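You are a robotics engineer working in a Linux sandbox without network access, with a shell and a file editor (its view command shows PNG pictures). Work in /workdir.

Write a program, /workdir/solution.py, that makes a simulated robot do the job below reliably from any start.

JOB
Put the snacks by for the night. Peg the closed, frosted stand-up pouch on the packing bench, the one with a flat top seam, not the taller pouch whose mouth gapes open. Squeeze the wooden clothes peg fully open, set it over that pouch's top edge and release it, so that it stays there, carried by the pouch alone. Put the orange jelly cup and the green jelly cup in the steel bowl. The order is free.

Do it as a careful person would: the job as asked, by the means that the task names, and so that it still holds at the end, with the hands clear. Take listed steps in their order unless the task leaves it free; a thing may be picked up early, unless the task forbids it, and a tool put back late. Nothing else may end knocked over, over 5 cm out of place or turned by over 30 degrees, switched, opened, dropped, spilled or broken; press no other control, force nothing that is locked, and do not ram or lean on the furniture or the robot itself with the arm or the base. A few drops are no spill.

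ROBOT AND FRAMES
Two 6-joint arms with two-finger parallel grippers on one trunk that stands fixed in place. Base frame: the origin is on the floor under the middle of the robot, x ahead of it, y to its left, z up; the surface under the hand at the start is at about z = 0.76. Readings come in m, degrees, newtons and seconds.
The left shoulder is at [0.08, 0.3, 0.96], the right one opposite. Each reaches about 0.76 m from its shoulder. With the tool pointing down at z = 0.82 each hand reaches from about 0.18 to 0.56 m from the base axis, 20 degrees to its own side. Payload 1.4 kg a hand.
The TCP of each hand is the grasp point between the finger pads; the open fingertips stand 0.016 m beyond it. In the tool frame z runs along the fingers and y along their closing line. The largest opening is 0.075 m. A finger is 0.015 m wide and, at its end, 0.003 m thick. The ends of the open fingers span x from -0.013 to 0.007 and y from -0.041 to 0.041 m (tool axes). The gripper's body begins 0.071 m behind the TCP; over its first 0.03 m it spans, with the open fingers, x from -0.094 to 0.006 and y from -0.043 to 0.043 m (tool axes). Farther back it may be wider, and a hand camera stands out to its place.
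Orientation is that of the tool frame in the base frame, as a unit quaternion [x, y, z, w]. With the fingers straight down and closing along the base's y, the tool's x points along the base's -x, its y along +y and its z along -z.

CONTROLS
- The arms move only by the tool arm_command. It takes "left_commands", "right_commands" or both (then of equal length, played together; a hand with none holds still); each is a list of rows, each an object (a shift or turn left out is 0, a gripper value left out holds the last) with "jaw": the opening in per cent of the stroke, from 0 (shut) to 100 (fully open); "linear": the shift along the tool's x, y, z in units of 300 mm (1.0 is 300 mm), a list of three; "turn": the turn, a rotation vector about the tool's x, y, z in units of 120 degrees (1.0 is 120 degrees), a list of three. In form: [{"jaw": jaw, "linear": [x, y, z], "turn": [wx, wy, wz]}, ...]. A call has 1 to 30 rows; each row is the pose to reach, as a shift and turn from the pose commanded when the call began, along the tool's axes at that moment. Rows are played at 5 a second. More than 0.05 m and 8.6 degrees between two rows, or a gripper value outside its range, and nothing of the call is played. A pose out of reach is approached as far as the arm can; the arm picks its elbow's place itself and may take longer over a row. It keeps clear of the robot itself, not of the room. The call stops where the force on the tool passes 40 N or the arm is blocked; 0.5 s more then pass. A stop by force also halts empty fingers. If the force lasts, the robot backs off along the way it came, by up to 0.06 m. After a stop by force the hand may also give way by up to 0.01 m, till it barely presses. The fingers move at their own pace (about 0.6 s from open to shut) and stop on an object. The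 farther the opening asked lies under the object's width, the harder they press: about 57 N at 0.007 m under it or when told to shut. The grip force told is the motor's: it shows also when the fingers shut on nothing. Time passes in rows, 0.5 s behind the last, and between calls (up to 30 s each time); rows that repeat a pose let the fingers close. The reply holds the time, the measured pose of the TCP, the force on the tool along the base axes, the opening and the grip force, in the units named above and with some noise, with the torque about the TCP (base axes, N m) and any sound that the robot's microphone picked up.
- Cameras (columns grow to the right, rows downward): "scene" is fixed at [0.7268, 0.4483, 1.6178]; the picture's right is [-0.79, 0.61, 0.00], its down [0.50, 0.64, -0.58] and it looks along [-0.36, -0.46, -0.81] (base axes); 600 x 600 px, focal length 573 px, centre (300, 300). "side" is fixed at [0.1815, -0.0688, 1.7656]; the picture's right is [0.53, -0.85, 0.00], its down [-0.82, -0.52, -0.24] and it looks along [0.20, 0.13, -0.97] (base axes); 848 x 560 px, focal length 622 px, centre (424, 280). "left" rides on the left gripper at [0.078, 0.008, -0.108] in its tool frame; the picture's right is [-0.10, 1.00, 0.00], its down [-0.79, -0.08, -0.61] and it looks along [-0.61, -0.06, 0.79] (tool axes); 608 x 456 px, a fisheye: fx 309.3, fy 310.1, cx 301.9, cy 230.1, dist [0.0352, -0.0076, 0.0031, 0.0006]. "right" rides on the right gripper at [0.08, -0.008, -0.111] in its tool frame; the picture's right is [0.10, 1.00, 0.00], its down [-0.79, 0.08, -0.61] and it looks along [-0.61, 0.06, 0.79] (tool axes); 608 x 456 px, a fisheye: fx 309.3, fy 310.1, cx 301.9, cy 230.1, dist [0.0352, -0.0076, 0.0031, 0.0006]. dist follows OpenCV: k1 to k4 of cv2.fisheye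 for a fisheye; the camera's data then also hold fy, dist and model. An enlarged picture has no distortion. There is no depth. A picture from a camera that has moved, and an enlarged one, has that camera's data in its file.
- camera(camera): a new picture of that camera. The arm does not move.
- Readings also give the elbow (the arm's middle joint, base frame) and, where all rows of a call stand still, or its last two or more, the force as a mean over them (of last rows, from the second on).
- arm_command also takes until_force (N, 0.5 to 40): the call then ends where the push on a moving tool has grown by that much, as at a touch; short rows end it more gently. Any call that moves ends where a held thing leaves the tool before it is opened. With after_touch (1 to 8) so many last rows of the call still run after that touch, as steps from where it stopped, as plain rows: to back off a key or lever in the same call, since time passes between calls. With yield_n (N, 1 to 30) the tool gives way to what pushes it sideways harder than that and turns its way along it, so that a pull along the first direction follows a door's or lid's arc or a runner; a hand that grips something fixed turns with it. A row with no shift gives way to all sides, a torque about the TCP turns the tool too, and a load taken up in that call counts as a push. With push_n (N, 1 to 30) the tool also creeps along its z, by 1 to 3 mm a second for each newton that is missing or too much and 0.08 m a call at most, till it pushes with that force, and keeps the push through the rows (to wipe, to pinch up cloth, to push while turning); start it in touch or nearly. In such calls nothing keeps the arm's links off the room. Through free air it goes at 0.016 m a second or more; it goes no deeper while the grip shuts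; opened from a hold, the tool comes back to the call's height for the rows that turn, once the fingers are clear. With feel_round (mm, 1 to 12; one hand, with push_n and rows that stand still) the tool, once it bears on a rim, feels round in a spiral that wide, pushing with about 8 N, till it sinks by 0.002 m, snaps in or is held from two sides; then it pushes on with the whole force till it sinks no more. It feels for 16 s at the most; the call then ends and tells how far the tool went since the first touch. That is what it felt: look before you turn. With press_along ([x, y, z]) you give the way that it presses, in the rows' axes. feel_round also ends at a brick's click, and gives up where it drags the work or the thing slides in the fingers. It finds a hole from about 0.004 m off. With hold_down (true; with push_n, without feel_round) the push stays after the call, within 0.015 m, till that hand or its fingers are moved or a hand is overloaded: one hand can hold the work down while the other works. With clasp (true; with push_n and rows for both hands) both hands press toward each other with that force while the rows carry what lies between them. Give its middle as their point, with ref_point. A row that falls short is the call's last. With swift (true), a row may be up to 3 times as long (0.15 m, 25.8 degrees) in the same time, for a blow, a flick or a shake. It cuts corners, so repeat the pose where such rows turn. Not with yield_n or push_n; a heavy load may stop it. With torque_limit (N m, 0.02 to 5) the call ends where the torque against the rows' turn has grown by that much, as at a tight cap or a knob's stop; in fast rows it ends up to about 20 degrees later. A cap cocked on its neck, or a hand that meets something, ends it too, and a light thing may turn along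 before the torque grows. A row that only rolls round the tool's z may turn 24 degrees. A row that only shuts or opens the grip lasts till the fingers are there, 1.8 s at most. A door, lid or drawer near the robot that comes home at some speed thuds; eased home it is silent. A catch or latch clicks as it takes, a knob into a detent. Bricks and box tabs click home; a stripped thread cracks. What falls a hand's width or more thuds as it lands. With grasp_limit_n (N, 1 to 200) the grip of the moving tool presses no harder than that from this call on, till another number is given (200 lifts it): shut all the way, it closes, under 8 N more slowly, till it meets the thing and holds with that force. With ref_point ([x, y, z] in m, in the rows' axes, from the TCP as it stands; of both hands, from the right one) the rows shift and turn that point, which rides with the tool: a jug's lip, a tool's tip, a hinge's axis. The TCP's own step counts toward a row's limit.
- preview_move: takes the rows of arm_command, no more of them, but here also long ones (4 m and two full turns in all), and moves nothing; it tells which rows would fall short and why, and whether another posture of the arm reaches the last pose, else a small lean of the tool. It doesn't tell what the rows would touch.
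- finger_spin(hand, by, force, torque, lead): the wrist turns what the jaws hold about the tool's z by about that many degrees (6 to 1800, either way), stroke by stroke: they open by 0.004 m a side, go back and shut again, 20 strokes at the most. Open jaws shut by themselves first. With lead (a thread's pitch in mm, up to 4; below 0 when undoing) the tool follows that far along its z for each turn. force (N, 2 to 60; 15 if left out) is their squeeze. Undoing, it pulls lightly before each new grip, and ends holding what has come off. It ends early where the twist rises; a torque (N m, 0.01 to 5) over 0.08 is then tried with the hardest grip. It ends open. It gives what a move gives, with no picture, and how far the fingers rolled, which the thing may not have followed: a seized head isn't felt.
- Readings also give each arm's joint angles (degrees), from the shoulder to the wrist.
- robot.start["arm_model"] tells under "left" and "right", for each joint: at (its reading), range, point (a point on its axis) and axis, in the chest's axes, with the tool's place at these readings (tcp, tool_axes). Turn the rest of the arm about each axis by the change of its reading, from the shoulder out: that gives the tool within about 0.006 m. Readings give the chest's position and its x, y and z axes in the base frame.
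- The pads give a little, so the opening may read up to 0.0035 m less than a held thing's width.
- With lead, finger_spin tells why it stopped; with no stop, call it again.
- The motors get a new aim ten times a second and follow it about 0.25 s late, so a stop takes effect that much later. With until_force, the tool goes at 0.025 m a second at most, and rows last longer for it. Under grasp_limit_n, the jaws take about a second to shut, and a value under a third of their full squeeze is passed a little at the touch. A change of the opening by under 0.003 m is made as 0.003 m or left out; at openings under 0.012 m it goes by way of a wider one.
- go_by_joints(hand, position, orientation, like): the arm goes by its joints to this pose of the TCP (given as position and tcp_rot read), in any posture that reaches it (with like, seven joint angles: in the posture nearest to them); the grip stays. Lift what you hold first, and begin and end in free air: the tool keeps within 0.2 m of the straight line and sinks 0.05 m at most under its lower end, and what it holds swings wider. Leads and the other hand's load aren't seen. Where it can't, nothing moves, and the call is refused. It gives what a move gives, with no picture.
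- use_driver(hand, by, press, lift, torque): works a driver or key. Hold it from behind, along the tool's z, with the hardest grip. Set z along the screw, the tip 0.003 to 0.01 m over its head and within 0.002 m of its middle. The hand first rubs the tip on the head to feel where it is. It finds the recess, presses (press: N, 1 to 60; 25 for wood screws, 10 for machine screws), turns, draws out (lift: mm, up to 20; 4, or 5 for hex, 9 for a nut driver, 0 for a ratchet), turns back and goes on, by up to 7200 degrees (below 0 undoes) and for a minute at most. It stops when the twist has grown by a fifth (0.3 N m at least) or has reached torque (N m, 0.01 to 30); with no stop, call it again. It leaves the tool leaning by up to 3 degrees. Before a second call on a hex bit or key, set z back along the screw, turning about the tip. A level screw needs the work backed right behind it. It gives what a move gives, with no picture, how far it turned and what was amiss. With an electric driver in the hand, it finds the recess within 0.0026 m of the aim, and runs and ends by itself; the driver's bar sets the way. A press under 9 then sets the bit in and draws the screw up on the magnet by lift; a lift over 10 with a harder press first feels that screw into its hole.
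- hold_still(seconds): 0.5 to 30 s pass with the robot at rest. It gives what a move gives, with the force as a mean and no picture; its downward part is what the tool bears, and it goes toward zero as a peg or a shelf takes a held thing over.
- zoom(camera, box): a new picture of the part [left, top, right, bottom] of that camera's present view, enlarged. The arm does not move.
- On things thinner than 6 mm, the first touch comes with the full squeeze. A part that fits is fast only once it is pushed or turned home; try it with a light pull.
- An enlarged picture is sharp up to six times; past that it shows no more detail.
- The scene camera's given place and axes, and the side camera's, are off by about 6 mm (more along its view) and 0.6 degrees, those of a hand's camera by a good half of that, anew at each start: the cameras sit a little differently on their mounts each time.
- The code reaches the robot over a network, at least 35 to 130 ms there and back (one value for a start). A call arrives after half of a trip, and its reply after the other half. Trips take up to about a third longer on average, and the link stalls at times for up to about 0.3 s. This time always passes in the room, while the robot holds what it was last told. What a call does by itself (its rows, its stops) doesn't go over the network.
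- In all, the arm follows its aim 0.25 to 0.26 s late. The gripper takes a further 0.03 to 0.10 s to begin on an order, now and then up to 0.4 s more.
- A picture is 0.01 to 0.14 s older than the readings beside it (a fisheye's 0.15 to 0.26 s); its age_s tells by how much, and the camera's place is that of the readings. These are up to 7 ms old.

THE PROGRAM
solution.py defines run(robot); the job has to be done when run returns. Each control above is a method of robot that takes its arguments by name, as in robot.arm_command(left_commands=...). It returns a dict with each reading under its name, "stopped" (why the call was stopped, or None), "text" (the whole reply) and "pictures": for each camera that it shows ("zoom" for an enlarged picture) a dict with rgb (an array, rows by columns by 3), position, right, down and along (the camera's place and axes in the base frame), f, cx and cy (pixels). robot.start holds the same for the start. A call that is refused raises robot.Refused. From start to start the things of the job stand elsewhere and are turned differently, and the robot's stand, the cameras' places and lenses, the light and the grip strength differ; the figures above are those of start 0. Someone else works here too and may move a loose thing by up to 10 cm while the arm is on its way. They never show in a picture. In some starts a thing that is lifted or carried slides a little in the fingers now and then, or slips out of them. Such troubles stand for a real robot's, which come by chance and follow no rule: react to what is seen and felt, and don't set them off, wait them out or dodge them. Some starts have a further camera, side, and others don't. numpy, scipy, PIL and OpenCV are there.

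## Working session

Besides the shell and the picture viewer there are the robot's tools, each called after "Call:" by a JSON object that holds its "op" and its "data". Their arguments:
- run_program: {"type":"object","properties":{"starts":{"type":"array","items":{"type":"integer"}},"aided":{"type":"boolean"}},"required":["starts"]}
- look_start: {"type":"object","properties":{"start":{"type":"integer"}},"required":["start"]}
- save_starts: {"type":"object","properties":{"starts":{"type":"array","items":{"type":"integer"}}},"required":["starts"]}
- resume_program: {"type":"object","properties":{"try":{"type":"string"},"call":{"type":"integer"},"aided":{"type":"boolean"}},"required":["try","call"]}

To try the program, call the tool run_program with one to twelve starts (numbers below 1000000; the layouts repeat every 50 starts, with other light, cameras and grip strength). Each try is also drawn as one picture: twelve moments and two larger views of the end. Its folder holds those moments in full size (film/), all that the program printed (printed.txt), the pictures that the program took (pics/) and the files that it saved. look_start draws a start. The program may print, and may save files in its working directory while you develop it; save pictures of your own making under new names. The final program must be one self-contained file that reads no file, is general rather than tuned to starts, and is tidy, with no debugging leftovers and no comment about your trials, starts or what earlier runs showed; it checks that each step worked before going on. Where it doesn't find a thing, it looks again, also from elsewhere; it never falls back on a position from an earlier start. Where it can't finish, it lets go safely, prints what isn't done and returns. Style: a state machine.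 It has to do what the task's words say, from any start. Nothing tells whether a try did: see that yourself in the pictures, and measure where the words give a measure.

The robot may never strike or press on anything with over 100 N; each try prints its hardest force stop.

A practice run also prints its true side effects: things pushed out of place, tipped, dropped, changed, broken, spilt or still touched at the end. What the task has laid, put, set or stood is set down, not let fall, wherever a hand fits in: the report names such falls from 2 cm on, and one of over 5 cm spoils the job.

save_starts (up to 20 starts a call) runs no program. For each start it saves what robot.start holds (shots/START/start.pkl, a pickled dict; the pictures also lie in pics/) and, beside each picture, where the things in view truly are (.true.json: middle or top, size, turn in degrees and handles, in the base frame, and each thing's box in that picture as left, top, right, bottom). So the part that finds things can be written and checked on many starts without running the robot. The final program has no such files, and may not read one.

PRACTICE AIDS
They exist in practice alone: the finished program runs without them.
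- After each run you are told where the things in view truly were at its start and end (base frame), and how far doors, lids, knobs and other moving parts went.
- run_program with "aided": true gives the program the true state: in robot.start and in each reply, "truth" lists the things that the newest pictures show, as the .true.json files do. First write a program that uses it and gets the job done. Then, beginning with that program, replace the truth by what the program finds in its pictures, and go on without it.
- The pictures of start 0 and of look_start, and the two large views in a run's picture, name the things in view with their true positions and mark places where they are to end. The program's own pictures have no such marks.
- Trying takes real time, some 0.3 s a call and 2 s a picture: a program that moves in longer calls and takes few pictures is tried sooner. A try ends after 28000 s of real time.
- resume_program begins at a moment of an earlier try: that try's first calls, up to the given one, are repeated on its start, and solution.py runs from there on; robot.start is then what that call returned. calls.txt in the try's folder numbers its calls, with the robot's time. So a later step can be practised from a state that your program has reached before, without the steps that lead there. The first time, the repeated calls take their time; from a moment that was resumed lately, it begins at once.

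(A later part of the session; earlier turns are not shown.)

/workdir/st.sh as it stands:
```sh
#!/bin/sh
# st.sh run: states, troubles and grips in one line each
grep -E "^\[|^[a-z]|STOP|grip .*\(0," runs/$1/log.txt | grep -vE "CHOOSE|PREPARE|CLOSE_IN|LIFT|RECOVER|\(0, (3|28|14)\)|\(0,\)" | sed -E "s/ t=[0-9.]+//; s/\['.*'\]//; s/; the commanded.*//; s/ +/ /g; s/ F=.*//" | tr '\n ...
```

View /workdir/start0/pics/000_side.png

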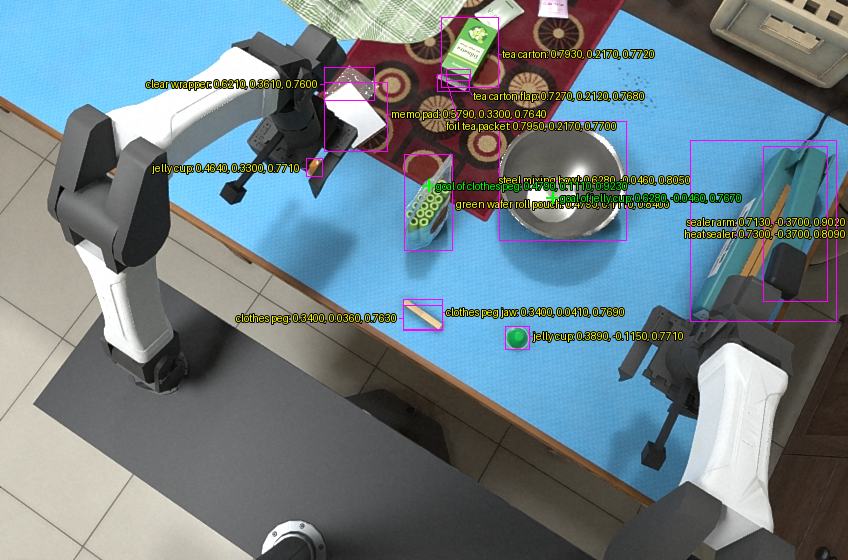

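Call:
{"op": "run_program", "data": {"starts": [220,223,224,225,226,306,313,315], "aided": true}}

```text
start 220: the program ran to its end; ended at 533 s after 265 calls; force stops 0; side effects: none; picture: runs/108_start220/film.png
truly, at the start (base frame, m): clothes peg jaw middle [0.522, 0.078, 0.769], turned to -0.0 degrees (shut 0.0, open 12.0); clothes peg middle [0.52, 0.082, 0.763], turned -66.0 degrees; green wafer roll pouch middle [0.656, 0.102, 0.84], turned -53.0 degrees; jelly cup middle [0.456, 0.054, 0.771], turned -99.0 degrees; steel mixing bowl middle [0.676, -0.166, 0.805], turned 35.0 degrees; jelly cup middle [0.422, -0.086, 0.771], turned -158.0 degrees; sealer timer dial middle [0.561, -0.415, 0.791], turned to 0.0 degrees (shut 0.0, open 240.0); memo pad middle [0.579, 0.28, 0.764], turned -110.0 degrees; clear wrapper middle [0.621, 0.311, 0.76], its own corners [[0.588, 0.349, 0.76], [0.58, 0.28, 0.76], [0.655, 0.272, 0.76], [0.662, 0.341, 0.76]], 100% lying open; sealer arm middle [0.713, -0.42, 0.902], turned to -0.0 degrees (shut 0.0, open 20.0); heat sealer middle [0.73, -0.42, 0.809], turned -90.0 degrees; tea carton flap middle [0.727, 0.162, 0.768], turned to 52.0 degrees (shut 0.0, open 88.0); foil tea packet middle [0.795, 0.167, 0.77], turned 94.0 degrees; tea carton middle [0.793, 0.167, 0.772], turned 94.0 degrees
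truly, at the end (base frame, m): clothes peg jaw middle [0.638, 0.12, 0.948], turned to 5.6 degrees (shut 0.0, open 12.0); clothes peg middle [0.644, 0.123, 0.953], turned 120.0 degrees; green wafer roll pouch middle [0.656, 0.102, 0.84], turned -53.0 degrees; jelly cup middle [0.682, -0.19, 0.775], turned -110.0 degrees; steel mixing bowl middle [0.676, -0.166, 0.805], turned 35.0 degrees; jelly cup middle [0.663, -0.148, 0.775], turned 169.0 degrees; sealer timer dial middle [0.561, -0.415, 0.791], turned to 0.0 degrees (shut 0.0, open 240.0); memo pad middle [0.579, 0.28, 0.764], turned -110.0 degrees; clear wrapper middle [0.621, 0.311, 0.76], its own corners [[0.588, 0.349, 0.76], [0.58, 0.28, 0.76], [0.655, 0.272, 0.76], [0.662, 0.341, 0.76]], 100% lying open; sealer arm middle [0.713, -0.42, 0.902], turned to -0.0 degrees (shut 0.0, open 20.0)
truly, parts that move: clothes peg jaw turns from 0 (shut) to 12 (open) degrees: -0 at the start, -0 to 12 on the way, 5.6 at the end; sealer timer dial turns from 0 (shut) to 240 (open) degrees: 0 at the start, 0 to 0 on the way, 0 at the end; sealer arm turns from 0 (shut) to 20 (open) degrees: -0 at the start, -0 to -0 on the way, -0 at the end; tea carton flap turns from 0 (shut) to 88 (open) degrees: 52 at the start, 52 to 52 on the way, 52 at the end
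no side
All done.

start 223: the program ran to its end; ended at 801 s after 418 calls; force stops 0; side effects: jelly cup was let fall 4 cm into its place; picture: runs/108_start223/film.png
truly, at the start (base frame, m): clothes peg jaw middle [0.336, -0.004, 0.769], turned to -0.0 degrees (shut 0.0, open 12.0); clothes peg middle [0.34, -0.007, 0.763], turned 141.0 degrees; green wafer roll pouch middle [0.491, 0.129, 0.84], turned 37.0 degrees; jelly cup middle [0.429, 0.326, 0.771], turned 108.0 degrees; steel mixing bowl middle [0.725, -0.091, 0.805], turned -104.0 degrees; jelly cup middle [0.437, -0.076, 0.771], turned 65.0 degrees; sealer timer dial middle [0.561, -0.365, 0.791], turned to 0.0 degrees (shut 0.0, open 240.0); memo pad middle [0.579, 0.33, 0.764], turned -110.0 degrees; clear wrapper middle [0.621, 0.361, 0.76], its own corners [[0.588, 0.399, 0.76], [0.58, 0.33, 0.76], [0.655, 0.322, 0.76], [0.662, 0.391, 0.76]], 100% lying open; sealer arm middle [0.713, -0.37, 0.902], turned to -0.0 degrees (shut 0.0, open 20.0); heat sealer middle [0.73, -0.37, 0.809], turned -90.0 degrees; tea carton flap middle [0.727, 0.212, 0.768], turned to 52.0 degrees (shut 0.0, open 88.0); foil tea packet middle [0.795, 0.217, 0.77], turned 94.0 degrees; tea carton middle [0.793, 0.217, 0.772], turned 94.0 degrees
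truly, at the end (base frame, m): clothes peg jaw middle [0.476, 0.124, 0.949], turned to 6.6 degrees (shut 0.0, open 12.0); clothes peg middle [0.48, 0.119, 0.954], turned -104.0 degrees; green wafer roll pouch middle [0.491, 0.13, 0.84], turned 37.0 degrees; jelly cup middle [0.683, -0.089, 0.784], turned 111.0 degrees; steel mixing bowl middle [0.725, -0.092, 0.805], turned -106.0 degrees; jelly cup middle [0.701, -0.108, 0.776], turned 67.0 degrees; sealer timer dial middle [0.561, -0.365, 0.791], turned to 0.0 degrees (shut 0.0, open 240.0); memo pad middle [0.579, 0.33, 0.764], turned -110.0 degrees; sealer arm middle [0.713, -0.37, 0.902], turned to -0.0 degrees (shut 0.0, open 20.0); clear wrapper middle [0.621, 0.361, 0.76], its own corners [[0.588, 0.399, 0.76], [0.58, 0.33, 0.76], [0.655, 0.322, 0.76], [0.662, 0.391, 0.76]], 100% lying open
truly, parts that move: clothes peg jaw turns from 0 (shut) to 12 (open) degrees: -0 at the start, -0 to 12 on the way, 6.6 at the end; sealer timer dial turns from 0 (shut) to 240 (open) degrees: 0 at the start, 0 to 0 on the way, 0 at the end; sealer arm turns from 0 (shut) to 20 (open) degrees: -0 at the start, -0 to -0 on the way, -0 at the end; tea carton flap turns from 0 (shut) to 88 (open) degrees: 52 at the start, 52 to 52 on the way, 52 at the end
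no side
   STOP stopped in row 8 (right hand): the held thing left the tool; the commanded pose is now the measured one
hover: the right arm stopped: stopped in row 8 (right hand): the held thing left the tool; the commanded pose is now the measured one
All done.

start 224: the program ran to its end; ended at 437 s after 252 calls; force stops 0; side effects: none; picture: runs/108_start224/film.png
truly, at the start (base frame, m): clothes peg jaw middle [0.347, 0.039, 0.769], turned to -0.0 degrees (shut 0.0, open 12.0); clothes peg middle [0.344, 0.035, 0.763], turned 51.0 degrees; green wafer roll pouch middle [0.507, 0.065, 0.84], turned -131.0 degrees; jelly cup middle [0.531, 0.268, 0.771], turned -129.0 degrees; steel mixing bowl middle [0.725, -0.095, 0.805], turned -101.0 degrees; jelly cup middle [0.384, -0.086, 0.771], turned -58.0 degrees; sealer timer dial middle [0.611, -0.365, 0.791], turned to 0.0 degrees (shut 0.0, open 240.0); memo pad middle [0.629, 0.33, 0.764], turned -110.0 degrees; clear wrapper middle [0.671, 0.361, 0.76], its own corners [[0.638, 0.399, 0.76], [0.63, 0.33, 0.76], [0.705, 0.322, 0.76], [0.712, 0.391, 0.76]], 100% lying open; sealer arm middle [0.763, -0.37, 0.902], turned to -0.0 degrees (shut 0.0, open 20.0); heat sealer middle [0.78, -0.37, 0.809], turned -90.0 degrees; tea carton flap middle [0.777, 0.212, 0.768], turned to 52.0 degrees (shut 0.0, open 88.0)
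truly, at the end (base frame, m): clothes peg jaw middle [0.497, 0.04, 0.948], turned to 7.2 degrees (shut 0.0, open 12.0); clothes peg middle [0.492, 0.044, 0.953], turned -177.0 degrees; green wafer roll pouch middle [0.507, 0.065, 0.84], turned -130.0 degrees; jelly cup middle [0.731, -0.072, 0.775], turned 158.0 degrees; steel mixing bowl middle [0.725, -0.095, 0.805], turned -101.0 degrees; jelly cup middle [0.748, -0.124, 0.782], turned -32.0 degrees; sealer timer dial middle [0.611, -0.365, 0.791], turned to 0.0 degrees (shut 0.0, open 240.0); memo pad middle [0.629, 0.33, 0.764], turned -110.0 degrees; sealer arm middle [0.763, -0.37, 0.902], turned to -0.0 degrees (shut 0.0, open 20.0); clear wrapper middle [0.671, 0.361, 0.76], its own corners [[0.638, 0.399, 0.76], [0.63, 0.33, 0.76], [0.705, 0.322, 0.76], [0.712, 0.391, 0.76]], 100% lying open
truly, parts that move: clothes peg jaw turns from 0 (shut) to 12 (open) degrees: -0 at the start, -0 to 12 on the way, 7.2 at the end; sealer timer dial turns from 0 (shut) to 240 (open) degrees: 0 at the start, 0 to 0 on the way, 0 at the end; sealer arm turns from 0 (shut) to 20 (open) degrees: -0 at the start, -0 to -0 on the way, -0 at the end; tea carton flap turns from 0 (shut) to 88 (open) degrees: 52 at the start, 52 to 52 on the way, 52 at the end
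no side
All done.

start 225: the program ran to its end; ended at 342 s after 199 calls; force stops 0; side effects: none; picture: runs/108_start225/film.png
truly, at the start (base frame, m): clothes peg jaw middle [0.374, 0.025, 0.769], turned to -0.0 degrees (shut 0.0, open 12.0); clothes peg middle [0.371, 0.029, 0.763], turned -54.0 degrees; green wafer roll pouch middle [0.644, 0.08, 0.84], turned 42.0 degrees; jelly cup middle [0.524, 0.098, 0.771], turned 59.0 degrees; steel mixing bowl middle [0.723, -0.281, 0.805], turned 115.0 degrees; jelly cup middle [0.439, -0.1, 0.771], turned -100.0 degrees; memo pad middle [0.629, 0.23, 0.764], turned -110.0 degrees; sealer timer dial middle [0.611, -0.465, 0.791], turned to 0.0 degrees (shut 0.0, open 240.0); clear wrapper middle [0.671, 0.261, 0.76], its own corners [[0.638, 0.299, 0.76], [0.63, 0.23, 0.76], [0.705, 0.222, 0.76], [0.712, 0.291, 0.76]], 100% lying open; sealer arm middle [0.763, -0.47, 0.902], turned to -0.0 degrees (shut 0.0, open 20.0); heat sealer middle [0.78, -0.47, 0.809], turned -90.0 degrees; tea carton flap middle [0.777, 0.112, 0.768], turned to 52.0 degrees (shut 0.0, open 88.0)
truly, at the end (base frame, m): clothes peg jaw middle [0.614, 0.057, 0.949], turned to 4.6 degrees (shut 0.0, open 12.0); clothes peg middle [0.62, 0.053, 0.953], turned -119.0 degrees; green wafer roll pouch middle [0.644, 0.08, 0.84], turned 42.0 degrees; jelly cup middle [0.724, -0.304, 0.775], turned 21.0 degrees; steel mixing bowl middle [0.721, -0.278, 0.805], turned 109.0 degrees; jelly cup middle [0.748, -0.246, 0.784], turned 159.0 degrees; sealer timer dial middle [0.611, -0.465, 0.791], turned to 0.0 degrees (shut 0.0, open 240.0); memo pad middle [0.629, 0.23, 0.764], turned -110.0 degrees; clear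 wrapper middle [0.671, 0.261, 0.76], its own corners [[0.638, 0.299, 0.76], [0.63, 0.23, 0.76], [0.705, 0.222, 0.76], [0.712, 0.291, 0.76]], 100% lying open
truly, parts that move: clothes peg jaw turns from 0 (shut) to 12 (open) degrees: -0 at the start, -0 to 12 on the way, 4.6 at the end; sealer timer dial turns from 0 (shut) to 240 (open) degrees: 0 at the start, 0 to 0 on the way, 0 at the end; sealer arm turns from 0 (shut) to 20 (open) degrees: -0 at the start, -0 to -0 on the way, -0 at the end; tea carton flap turns from 0 (shut) to 88 (open) degrees: 52 at the start, 52 to 52 on the way, 52 at the end
All done.

start 226: the program ran to its end; ended at 577 s after 367 calls; force stops 0; side effects: none; picture: runs/108_start226/film.png
truly, at the start (base frame, m): clothes peg jaw middle [0.471, -0.013, 0.769], turned to -0.0 degrees (shut 0.0, open 12.0); clothes peg middle [0.468, -0.01, 0.763], turned -44.0 degrees; green wafer roll pouch middle [0.494, 0.061, 0.84], turned 5.0 degrees; jelly cup middle [0.367, 0.156, 0.771], turned -137.0 degrees; steel mixing bowl middle [0.604, -0.219, 0.805], turned 18.0 degrees; jelly cup middle [0.393, -0.072, 0.771], turned -136.0 degrees; memo pad middle [0.579, 0.28, 0.764], turned -110.0 degrees; sealer timer dial middle [0.561, -0.415, 0.791], turned to 0.0 degrees (shut 0.0, open 240.0); clear wrapper middle [0.621, 0.311, 0.76], its own corners [[0.588, 0.349, 0.76], [0.58, 0.28, 0.76], [0.655, 0.272, 0.76], [0.662, 0.341, 0.76]], 100% lying open; sealer arm middle [0.713, -0.42, 0.902], turned to -0.0 degrees (shut 0.0, open 20.0); heat sealer middle [0.73, -0.42, 0.809], turned -90.0 degrees; tea carton flap middle [0.727, 0.162, 0.768], turned to 52.0 degrees (shut 0.0, open 88.0); foil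 tea packet middle [0.795, 0.167, 0.77], turned 94.0 degrees; tea carton middle [0.793, 0.167, 0.772], turned 94.0 degrees
truly, at the end (base frame, m): clothes peg jaw middle [0.477, 0.057, 0.948], turned to 6.5 degrees (shut 0.0, open 12.0); clothes peg middle [0.476, 0.063, 0.952], turned 170.0 degrees; green wafer roll pouch middle [0.494, 0.061, 0.84], turned 5.0 degrees; jelly cup middle [0.592, -0.218, 0.775], turned -174.0 degrees; steel mixing bowl middle [0.603, -0.224, 0.805], turned 20.0 degrees; jelly cup middle [0.584, -0.251, 0.781], turned -107.0 degrees; sealer timer dial middle [0.561, -0.415, 0.791], turned to 0.0 degrees (shut 0.0, open 240.0); memo pad middle [0.579, 0.28, 0.764], turned -110.0 degrees; clear wrapper middle [0.621, 0.311, 0.76], its own corners [[0.588, 0.349, 0.76], [0.58, 0.28, 0.76], [0.655, 0.272, 0.76], [0.662, 0.341, 0.76]], 100% lying open; sealer arm middle [0.713, -0.42, 0.902], turned to -0.0 degrees (shut 0.0, open 20.0)
truly, parts that move: clothes peg jaw turns from 0 (shut) to 12 (open) degrees: -0 at the start, -0 to 12 on the way, 6.5 at the end; sealer timer dial turns from 0 (shut) to 240 (open) degrees: 0 at the start, 0 to 0 on the way, 0 at the end; sealer arm turns from 0 (shut) to 20 (open) degrees: -0 at the start, -0 to -0 on the way, -0 at the end; tea carton flap turns from 0 (shut) to 88 (open) degrees: 52 at the start, 52 to 52 on the way, 52 at the end
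no side
take: no hand can get at the peg
lift: the peg is not in the right hand
close_in: the fingers do not get to the peg
close_in: the fingers do not get to the peg
close_in: the fingers do not get to the peg
lift: the peg is not in the left hand
All done.

start 306: the program ran to its end; ended at 319 s after 189 calls; force stops 0; side effects: none; picture: runs/108_start306/film.png
truly, at the start (base frame, m): clothes peg jaw middle [0.423, 0.02, 0.769], turned to -0.0 degrees (shut 0.0, open 12.0); clothes peg middle [0.419, 0.018, 0.763], turned 23.0 degrees; green wafer roll pouch middle [0.594, 0.042, 0.84], turned -50.0 degrees; jelly cup middle [0.307, 0.014, 0.771], turned 18.0 degrees; steel mixing bowl middle [0.618, -0.262, 0.805], turned 39.0 degrees; jelly cup middle [0.374, -0.091, 0.771], turned -13.0 degrees; memo pad middle [0.579, 0.23, 0.764], turned -110.0 degrees; sealer timer dial middle [0.561, -0.465, 0.791], turned to 0.0 degrees (shut 0.0, open 240.0); clear wrapper middle [0.621, 0.261, 0.76], its own corners [[0.588, 0.299, 0.76], [0.58, 0.23, 0.76], [0.655, 0.222, 0.76], [0.662, 0.291, 0.76]], 100% lying open; sealer arm middle [0.713, -0.47, 0.902], turned to -0.0 degrees (shut 0.0, open 20.0); heat sealer middle [0.73, -0.47, 0.809], turned -90.0 degrees; tea carton flap middle [0.727, 0.112, 0.768], turned to 52.0 degrees (shut 0.0, open 88.0)
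truly, at the end (base frame, m): clothes peg jaw middle [0.578, 0.055, 0.947], turned to 6.4 degrees (shut 0.0, open 12.0); clothes peg middle [0.584, 0.06, 0.952], turned 108.0 degrees; green wafer roll pouch middle [0.594, 0.042, 0.84], turned -50.0 degrees; jelly cup middle [0.608, -0.247, 0.776], turned -75.0 degrees; steel mixing bowl middle [0.618, -0.262, 0.805], turned 39.0 degrees; jelly cup middle [0.606, -0.281, 0.775], turned -17.0 degrees; sealer timer dial middle [0.561, -0.465, 0.791], turned to 0.0 degrees (shut 0.0, open 240.0); memo pad middle [0.579, 0.23, 0.764], turned -110.0 degrees; clear wrapper middle [0.621, 0.261, 0.76], its own corners [[0.588, 0.299, 0.76], [0.58, 0.23, 0.76], [0.655, 0.222, 0.76], [0.662, 0.291, 0.76]], 100% lying open; sealer arm middle [0.713, -0.47, 0.902], turned to -0.0 degrees (shut 0.0, open 20.0)
truly, parts that move: clothes peg jaw turns from 0 (shut) to 12 (open) degrees: -0 at the start, -0 to 12 on the way, 6.4 at the end; sealer timer dial turns from 0 (shut) to 240 (open) degrees: 0 at the start, 0 to 0 on the way, 0 at the end; sealer arm turns from 0 (shut) to 20 (open) degrees: -0 at the start, -0 to -0 on the way, -0 at the end; tea carton flap turns from 0 (shut) to 88 (open) degrees: 52 at the start, 52 to 52 on the way, 52 at the end
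no side
All done.

start 313: the program ran to its end; ended at 432 s after 245 calls; force stops 0; side effects: none; picture: runs/108_start313/film.png
truly, at the start (base frame, m): clothes peg jaw middle [0.394, -0.039, 0.769], turned to -0.0 degrees (shut 0.0, open 12.0); clothes peg middle [0.392, -0.034, 0.763], turned -71.0 degrees; green wafer roll pouch middle [0.541, 0.08, 0.84], turned -28.0 degrees; jelly cup middle [0.502, 0.185, 0.771], turned 155.0 degrees; steel mixing bowl middle [0.761, -0.149, 0.805], turned -120.0 degrees; jelly cup middle [0.478, -0.247, 0.771], turned 105.0 degrees; sealer timer dial middle [0.611, -0.365, 0.791], turned to 0.0 degrees (shut 0.0, open 240.0); memo pad middle [0.629, 0.33, 0.764], turned -110.0 degrees; clear wrapper middle [0.671, 0.361, 0.76], its own corners [[0.638, 0.399, 0.76], [0.63, 0.33, 0.76], [0.705, 0.322, 0.76], [0.712, 0.391, 0.76]], 100% lying open; sealer arm middle [0.763, -0.37, 0.902], turned to -0.0 degrees (shut 0.0, open 20.0); heat sealer middle [0.78, -0.37, 0.809], turned -90.0 degrees; tea carton flap middle [0.777, 0.212, 0.768], turned to 52.0 degrees (shut 0.0, open 88.0)
truly, at the end (base frame, m): clothes peg jaw middle [0.52, 0.087, 0.948], turned to 6.3 degrees (shut 0.0, open 12.0); clothes peg middle [0.523, 0.093, 0.953], turned 116.0 degrees; green wafer roll pouch middle [0.541, 0.08, 0.84], turned -28.0 degrees; jelly cup middle [0.739, -0.168, 0.775], turned -45.0 degrees; steel mixing bowl middle [0.761, -0.149, 0.805], turned -120.0 degrees; jelly cup middle [0.72, -0.137, 0.784], turned 136.0 degrees; sealer timer dial middle [0.611, -0.365, 0.791], turned to 0.0 degrees (shut 0.0, open 240.0); memo pad middle [0.629, 0.33, 0.764], turned -110.0 degrees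; clear wrapper middle [0.671, 0.361, 0.76], its own corners [[0.638, 0.399, 0.76], [0.63, 0.33, 0.76], [0.705, 0.322, 0.76], [0.712, 0.391, 0.76]], 100% lying open; sealer arm middle [0.763, -0.37, 0.902], turned to -0.0 degrees (shut 0.0, open 20.0)
truly, parts that move: clothes peg jaw turns from 0 (shut) to 12 (open) degrees: -0 at the start, -0 to 12 on the way, 6.3 at the end; sealer timer dial turns from 0 (shut) to 240 (open) degrees: 0 at the start, 0 to 0 on the way, 0 at the end; sealer arm turns from 0 (shut) to 20 (open) degrees: -0 at the start, -0 to -0 on the way, -0 at the end; tea carton flap turns from 0 (shut) to 88 (open) degrees: 52 at the start, 52 to 52 on the way, 52 at the end
All done.

start 315: the program ran to its end; ended at 477 s after 298 calls; force stops 0; side effects: none; picture: runs/108_start315/film.png
truly, at the start (base frame, m): clothes peg jaw middle [0.395, -0.043, 0.769], turned to -0.0 degrees (shut 0.0, open 12.0); clothes peg middle [0.4, -0.044, 0.763], turned 172.0 degrees; green wafer roll pouch middle [0.597, 0.082, 0.84], turned 99.0 degrees; jelly cup middle [0.346, 0.289, 0.771], turned 157.0 degrees; steel mixing bowl middle [0.67, -0.193, 0.805], turned 73.0 degrees; jelly cup middle [0.266, -0.139, 0.771], turned 14.0 degrees; memo pad middle [0.529, 0.28, 0.764], turned -110.0 degrees; sealer timer dial middle [0.511, -0.415, 0.791], turned to 0.0 degrees (shut 0.0, open 240.0); clear wrapper middle [0.571, 0.311, 0.76], its own corners [[0.538, 0.349, 0.76], [0.53, 0.28, 0.76], [0.605, 0.272, 0.76], [0.612, 0.341, 0.76]], 100% lying open; sealer arm middle [0.663, -0.42, 0.902], turned to -0.0 degrees (shut 0.0, open 20.0); heat sealer middle [0.68, -0.42, 0.809], turned -90.0 degrees; tea carton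 flap middle [0.677, 0.162, 0.768], turned to 52.0 degrees (shut 0.0, open 88.0); foil tea packet middle [0.745, 0.167, 0.77], turned 94.0 degrees; tea carton middle [0.743, 0.167, 0.772], turned 94.0 degrees; spiral biscuit middle [0.802, 0.413, 0.791], turned 128.0 degrees; spiral biscuit middle [0.807, 0.387, 0.777], turned 137.0 degrees
truly, at the end (base frame, m): clothes peg jaw middle [0.584, 0.103, 0.95], turned to 6.7 degrees (shut 0.0, open 12.0); clothes peg middle [0.591, 0.103, 0.955], turned 62.0 degrees; green wafer roll pouch middle [0.597, 0.082, 0.84], turned 99.0 degrees; jelly cup middle [0.682, -0.213, 0.775], turned 147.0 degrees; steel mixing bowl middle [0.67, -0.193, 0.805], turned 73.0 degrees; jelly cup middle [0.662, -0.174, 0.775], turned -50.0 degrees; sealer timer dial middle [0.511, -0.415, 0.791], turned to 0.0 degrees (shut 0.0, open 240.0); memo pad middle [0.529, 0.28, 0.764], turned -110.0 degrees; sealer arm middle [0.663, -0.42, 0.902], turned to -0.0 degrees (shut 0.0, open 20.0); clear wrapper middle [0.571, 0.311, 0.76], its own corners [[0.538, 0.349, 0.76], [0.53, 0.28, 0.76], [0.605, 0.272, 0.76], [0.612, 0.341, 0.76]], 100% lying open; heat sealer middle [0.68, -0.42, 0.809], turned -90.0 degrees
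truly, parts that move: clothes peg jaw turns from 0 (shut) to 12 (open) degrees: -0 at the start, -0 to 12 on the way, 6.7 at the end; sealer timer dial turns from 0 (shut) to 240 (open) degrees: 0 at the start, 0 to 0 on the way, 0 at the end; sealer arm turns from 0 (shut) to 20 (open) degrees: -0 at the start, -0 to -0 on the way, -0 at the end; tea carton flap turns from 0 (shut) to 88 (open) degrees: 52 at the start, 52 to 52 on the way, 52 at the end
no side
   STOP stopped in row 5 (right hand): the held thing left the tool; the commanded pose is now the measured one
put_in_bowl: the orange cup is not in the right hand
All done.
```

```bash
cd /workdir; grep -n -A22 "PUT_IN_BOWL" runs/108_start223/log.txt | cut -c1-190; grep -n "into_bowl" runs/108_start223/log.txt; ./st.sh 108_start223 | tr '\n' ' ' | cut -c1-2500
```

```text
39:[28] t=29.8 PUT_IN_BOWL ['green cup', 'orange cup', 'peg'] right
40-  [28] into_bowl right -6.24
41-  [31] #21 right bowl q=0.55 at [726.1 -89.9 839.7] err [  1.1   1.1 -10.3] yaw 104.7 ttilt 0 intool [ 10.9 -11.6 118.3] up [-2.8 -0.3 57.2]
42-  [31] into_bowl right -4.45
43-  [34] line right left [-3.9 -3.1  0.1  0.2 -0.8 -0.1] F=[-11.6, -2.1, 2.0] w=0.0263
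44-  [35] line right left [ 2.5  1.8 -0.8 -0.1  0.4  0. ] F=[-1.6, -0.5, 0.7] w=0.0263
45-  [36] line right left [-4.1 -2.   0.4  0.5 -0.4  0. ] F=[-6.7, -1.5, 1.5] w=0.0263
46-  [37] line right left [ 6.2  3.7 -0.2 -0.6  0.6 -0.1] F=[-1.1, -0.6, 0.5] w=0.0263
47-  [38] line right left [-2.8 -0.6 -1.3  0.1 -0.2 -0.1] F=[4.1, 0.8, -1.1] w=0.0263
48-  [39] line right left [ 2.   0.7  2.9 -0.1  0.1  0.1] F=[1.0, 0.3, 0.6] w=0.0263
49-  [40] grip right (0.044,) -> 0.0442 F=0.0 z=805.9
50-  [41] line right left [-3.  -2.7 -3.1  0.4 -0.4 -0.1] F=[-3.6, -2.0, -0.7] w=0.0442
51-  [42] line right left [-3.  -3.3 -1.9  0.2 -0.1 -0.1] F=[-1.5, -0.2, -2.0] w=0.0442
52-  [43] line right left [ 0.4  2.3  0.5 -0.3  0.4  0.2] F=[5.4, 1.5, -1.1] w=0.0442
53-[44] t=79.1 CHOOSE ['green cup', 'orange cup', 'peg'] right
54-  [45] #22 scene bowl q=0.94 at [722.4 -81.4 856.3] err [-2.6  9.6  6.3] yaw 105.1 ttilt 0
55-  [46] #23 scene pouch q=1.00 at [491.4 137.8 874.6] err [ 0.4  8.8 10.1] yaw 0.6 ttilt 0
56-  [47] #24 scene orange q=1.00 at [422.1 336.3 762.8] err [-6.9 10.3  2.8] yaw -108.3 ttilt 0
57-  [48] #25 scene peg q=1.00 at [329.4   2.1 768.4] err [-10.6   9.1   2.4] yaw 0.1 ttilt 0
58-[48] t=79.1 CHOOSE ['orange cup', 'peg'] right
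59-  [49] #26 scene bowl q=0.94 at [722.4 -81.4 856.2] err [-2.6  9.6  6.2] yaw 105.0 ttilt 0
60-  [50] #27 scene pouch q=1.00 at [490.6 138.1 873.8] err [-0.4  9.1  9.3] yaw 0.6 ttilt 0
61-  [51] #28 scene orange q=1.00 at [420.9 337.  761.6] err [-8.1 11.   1.6] yaw -108.5 ttilt 0
--
128:[100] t=152.1 PUT_IN_BOWL ['orange cup', 'peg'] right
129-  [100] into_bowl right -6.18
130-  [103] #60 right bowl q=0.65 at [731.2 -96.7 843.4] err [ 6.2 -5.7 -6.6] yaw 105.8 ttilt 0 intool [ 17.1   3.8 121. ] up [ 5.   2.5 57. ]
131-  [103] into_bowl right -6.21
132-  [106] line right left [0.6 0.6 0.9 0.  0.2 0.1] F=[-2.0, -1.7, 1.3] w=0.0256
133-  [107] line right left [ 6.4 13.2  4.1 -2.   0.7  0. ] F=[-8.4, -2.5, 2.2] w=0.0256
134-  [108] line right left [-4.1 -6.5 -4.   0.7 -0.4 -0. ] F=[-5.5, -1.1, 1.5] w=0.0256
135-  [109] line right left [-2.2 -8.3 -3.4  1.  -0.4  0.1] F=[5.1, 1.9, -2.6] w=0.0256
136-  [110] line right left [-1.   0.  -0.8  0.   0.1  0.2] F=[4.1, 2.3, -2.6] w=0.0256
137-  [111] line right left [ 7.5 12.   5.9 -1.2  0.6 -0.1] F=[-3.8, -2.5, 3.1] w=0.0256
138-  [112] grip right (0.044,) -> 0.0436 F=0.1 z=830.3
139-  [113] line right left [-3.2 -6.8 -5.6  0.2  0.2  0. ] F=[5.0, 2.1, -2.3] w=0.0436
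140-  [114] line right left [ 0.2 -1.2  1.5  0.5 -0.1  0.1] F=[6.0, 1.4, -2.2] w=0.0436
141-  [115] line right left [-1.6 -0.8 -0.8  0.5 -0.3 -0.2] F=[5.2, 1.7, -0.3] w=0.0436
142-[116] t=200.0 CHOOSE ['orange cup', 'peg'] right
143-  [117] #61 scene bowl q=0.89 at [723.4 -87.1 856.1] err [-1.6  4.9  6.1] yaw 106.9 ttilt 0
144-  [118] #62 scene pouch q=1.00 at [491.7 133.8 873.7] err [0.7 4.8 9.2] yaw 0.6 ttilt 0
145-  [119] #63 scene peg q=1.00 at [328.1  -2.  766.1] err [-11.9   5.    0.1] yaw -0.0 ttilt 0
146-[119] t=200.0 CHOOSE ['peg'] right
147-  [120] #64 scene bowl q=0.90 at [723.4 -87.  856.1] err [-1.6  5.   6.1] yaw 107.2 ttilt 0
148-  [121] #65 scene pouch q=1.00 at [491.7 133.7 873.7] err [0.7 4.7 9.2] yaw 0.7 ttilt 0
149-  [122] #66 scene peg q=1.00 at [328.7  -2.1 766.6] err [-11.3   4.9   0.6] yaw -0.0 ttilt 0
150-[122] t=200.0 INSPECT ['peg'] right
40:  [28] into_bowl right -6.24
42:  [31] into_bowl right -4.45
88:  [69] into_bowl left -6.39
129:  [100] into_bowl right -6.18
131:  [103] into_bowl right -6.21
no side|[9] INSPECT None|[17] TAKE right| [27] grip right (0, 18) -> 0.0273|[28] PUT_IN_BOWL right|[52] INSPECT right|[59] TAKE left| [68] grip left (0, 18) -> 0.0267|[69] RELAY left|[82] INSPECT left|[89] TAKE right| [99] grip right (0, 18) -> 0.027|[100] PUT_IN_BOWL right|[122] INSPECT right|[129] TAKE right| [142] grip left (0, 200) -> 0.0092|[143] RELAY left|[154] INSPECT left|[161] TAKE right| [178] grip left (0, 200) -> 0.0087|[179] RELAY left|[191] INSPECT left|[198] TAKE right| [209] grip right (0, 200) -> 0.0078|[214] APPROACH right|[216] HOVER right|[230] FEEL_EDGE right|[241] STRADDLE right|[257] APPROACH right|[258] HOVER right|[272] FEEL_EDGE right|[288] APPROACH right|[289] HOVER right| STOP stopped in row 8 (right hand): the held thing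 left the tool|hover: the right arm stopped: stopped in row 8 (right hand): the held thing left the tool|[302] SEARCH right|[311] INSPECT right|[318] TAKE right| [331] grip left (0, 200) -> 0.0087|[332] RELAY left|[344] INSPECT left|[351] TAKE right| [362] grip right (0, 200) -> 0.0064|[367] APPROACH right|[369] HOVER right|[381] FEEL_EDGE right|[398] STRADDLE right|[409] EASE right| [411] grip right (0, 6) -> 0.0085|[411] LET_GO right|[414] CHECK_PEG right| 
```

View /workdir/runs/108_start223/film.png

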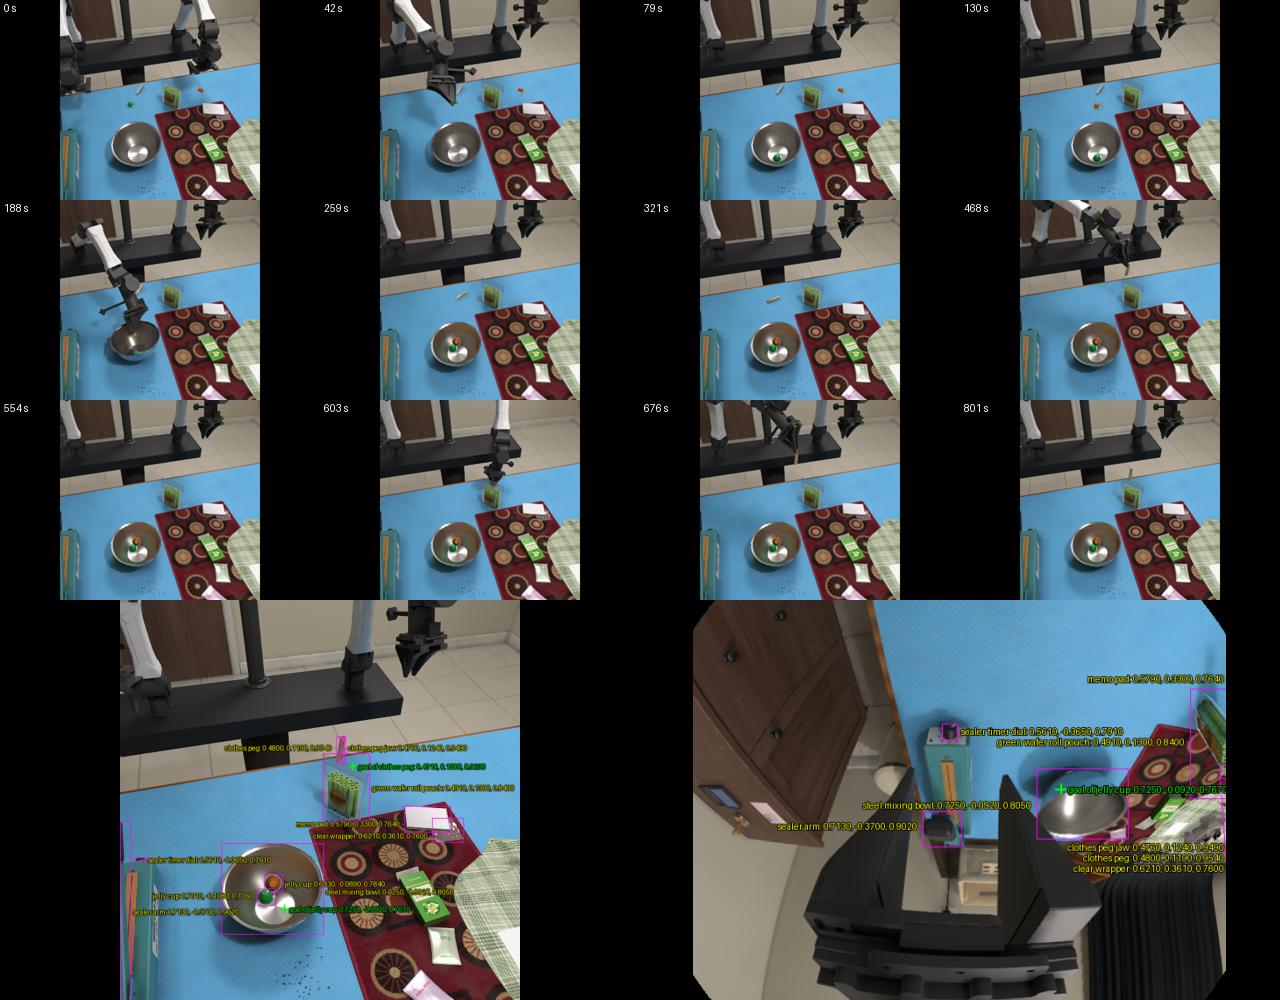

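```bash
cd /workdir && for r in 108_start224 108_start313 108_start225 107_start218 105_start363; do echo $r; grep -E "into_bowl|grip right \(0.044" runs/$r/log.txt | cut -c1-100 | head -8; done; sed -n 118,128p runs/108_start223/log.txt | cut -c1-190; ls shots | sort -n | tr '\n' ' '; cat truth.py; grep -l into_bowl t*.py
```

```text
108_start224
  [31] into_bowl right -4.60
  [33] into_bowl right -4.58
  [40] grip right (0.044,) -> 0.0437 F=0.1 z=805.7
  [70] into_bowl left -7.79
  [101] into_bowl right -4.08
  [103] into_bowl right -4.08
  [108] grip right (0.044,) -> 0.0439 F=0.0 z=774.6
108_start313
  [28] into_bowl right -6.29
  [30] into_bowl right -6.18
  [38] grip right (0.044,) -> 0.0441 F=0.1 z=808.7
  [70] into_bowl left -7.74
  [105] into_bowl right -6.81
  [107] into_bowl right -6.33
  [114] grip right (0.044,) -> 0.0445 F=0.1 z=795.8
108_start225
  [31] into_bowl right -3.33
  [33] into_bowl right -3.40
  [39] grip right (0.044,) -> 0.0441 F=0.1 z=785.1
  [70] into_bowl right -2.70
  [73] into_bowl right -2.96
  [78] grip right (0.044,) -> 0.0437 F=0.0 z=783.1
107_start218
  [31] into_bowl right -4.06
  [34] into_bowl right -3.94
  [44] grip right (0.044,) -> 0.044 F=0.0 z=798.3
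  [76] into_bowl right -6.28
  [79] into_bowl right -6.20
  [86] grip right (0.044,) -> 0.0437 F=0.0 z=778.2
105_start363
  [28] into_bowl right -6.25
  [31] into_bowl right -6.17
  [42] grip right (0.044,) -> 0.0439 F=0.0 z=823.8
  [74] into_bowl left -7.79
  [108] into_bowl right -6.76
  [111] into_bowl right -6.21
  [117] grip right (0.044,) -> 0.0443 F=0.1 z=773.8
  [95] line right left [-0.7  1.6  0.1 -0.   0.2  0.1] F=[-3.3, -0.9, 0.9] w=0.0523
[95] t=145.0 CLOSE_IN ['orange cup', 'peg'] right
  [96] #56 right orange q=1.00 at [455.4 -46.1 756.9] err [ 0.4 -2.1 -3.1] yaw -76.7 ttilt 0 intool [ 1.9  1.  42.7] up [-1.4  1.7 57.3]
  [96] #57 right orange q=1.00 at [455.4 -46.1 756.9] err [ 0.4 -2.1 -3.1] yaw -76.7 ttilt 0 intool [ 1.9  1.  42.7] up [-1.4  1.7 57.3]
  [97] line right left [ 0.3  0.4 -0.7 -0.   0.   0. ] F=[-2.0, -1.0, 0.4] w=0.0523
  [98] #58 right orange q=0.93 at [457.  -46.1 756.8] err [ 2.  -2.1 -3.2] yaw -77.3 ttilt 0 intool [ 2.3  0.3 22.2] up [-0.8  2.1 57.3]
  [98] #59 right orange q=0.93 at [456.9 -46.2 756.8] err [ 1.9 -2.2 -3.2] yaw -75.5 ttilt 0 intool [ 2.4  0.3 22.1] up [-0.8  2.  57.3]
[98] t=146.9 LIFT ['orange cup', 'peg'] right
  [99] grip right (0, 18) -> 0.027 F=13.7 z=756.4
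  [100] line right left [-3.3  0.5 -2.6 -0.1 -0.4  0. ] F=[0.4, 0.7, -1.9] w=0.027
[100] t=152.1 PUT_IN_BOWL ['orange cup', 'peg'] right
0 1 2 3 4 5 6 7 8 9 10 11 12 13 14 15 16 17 18 19 50 51 52 53 54 55 56 57 58 59 60 61 207 300 301 302 303 304 305 306 307 308 309 310 311 312 313 314 315 316 317 318 319 320 321 322 323 324 325 326 350 351 352 353 354 355 356 357 358 359 360 361 362 363 364 365 366 367 368 369 370 371 372 373 374 375 376 400 401 402 403 404 405 406 407 408 409 410 411 412 413 414 415 416 417 418 419 420 421 422 423 424 import json,glob,numpy as np
def things(s):
    th={}
    for f in glob.glob(f'/workdir/shots/{s}/pics/*.true.json'):
        for t in json.load(open(f))['things']:
            th[(t['name'],tuple(t['centre']))]=t
    o={}
    for (n,c),t in sorted(th.items()): o.setdefault(n,[]).append(t)
    return o
t12.py
t13.py
```

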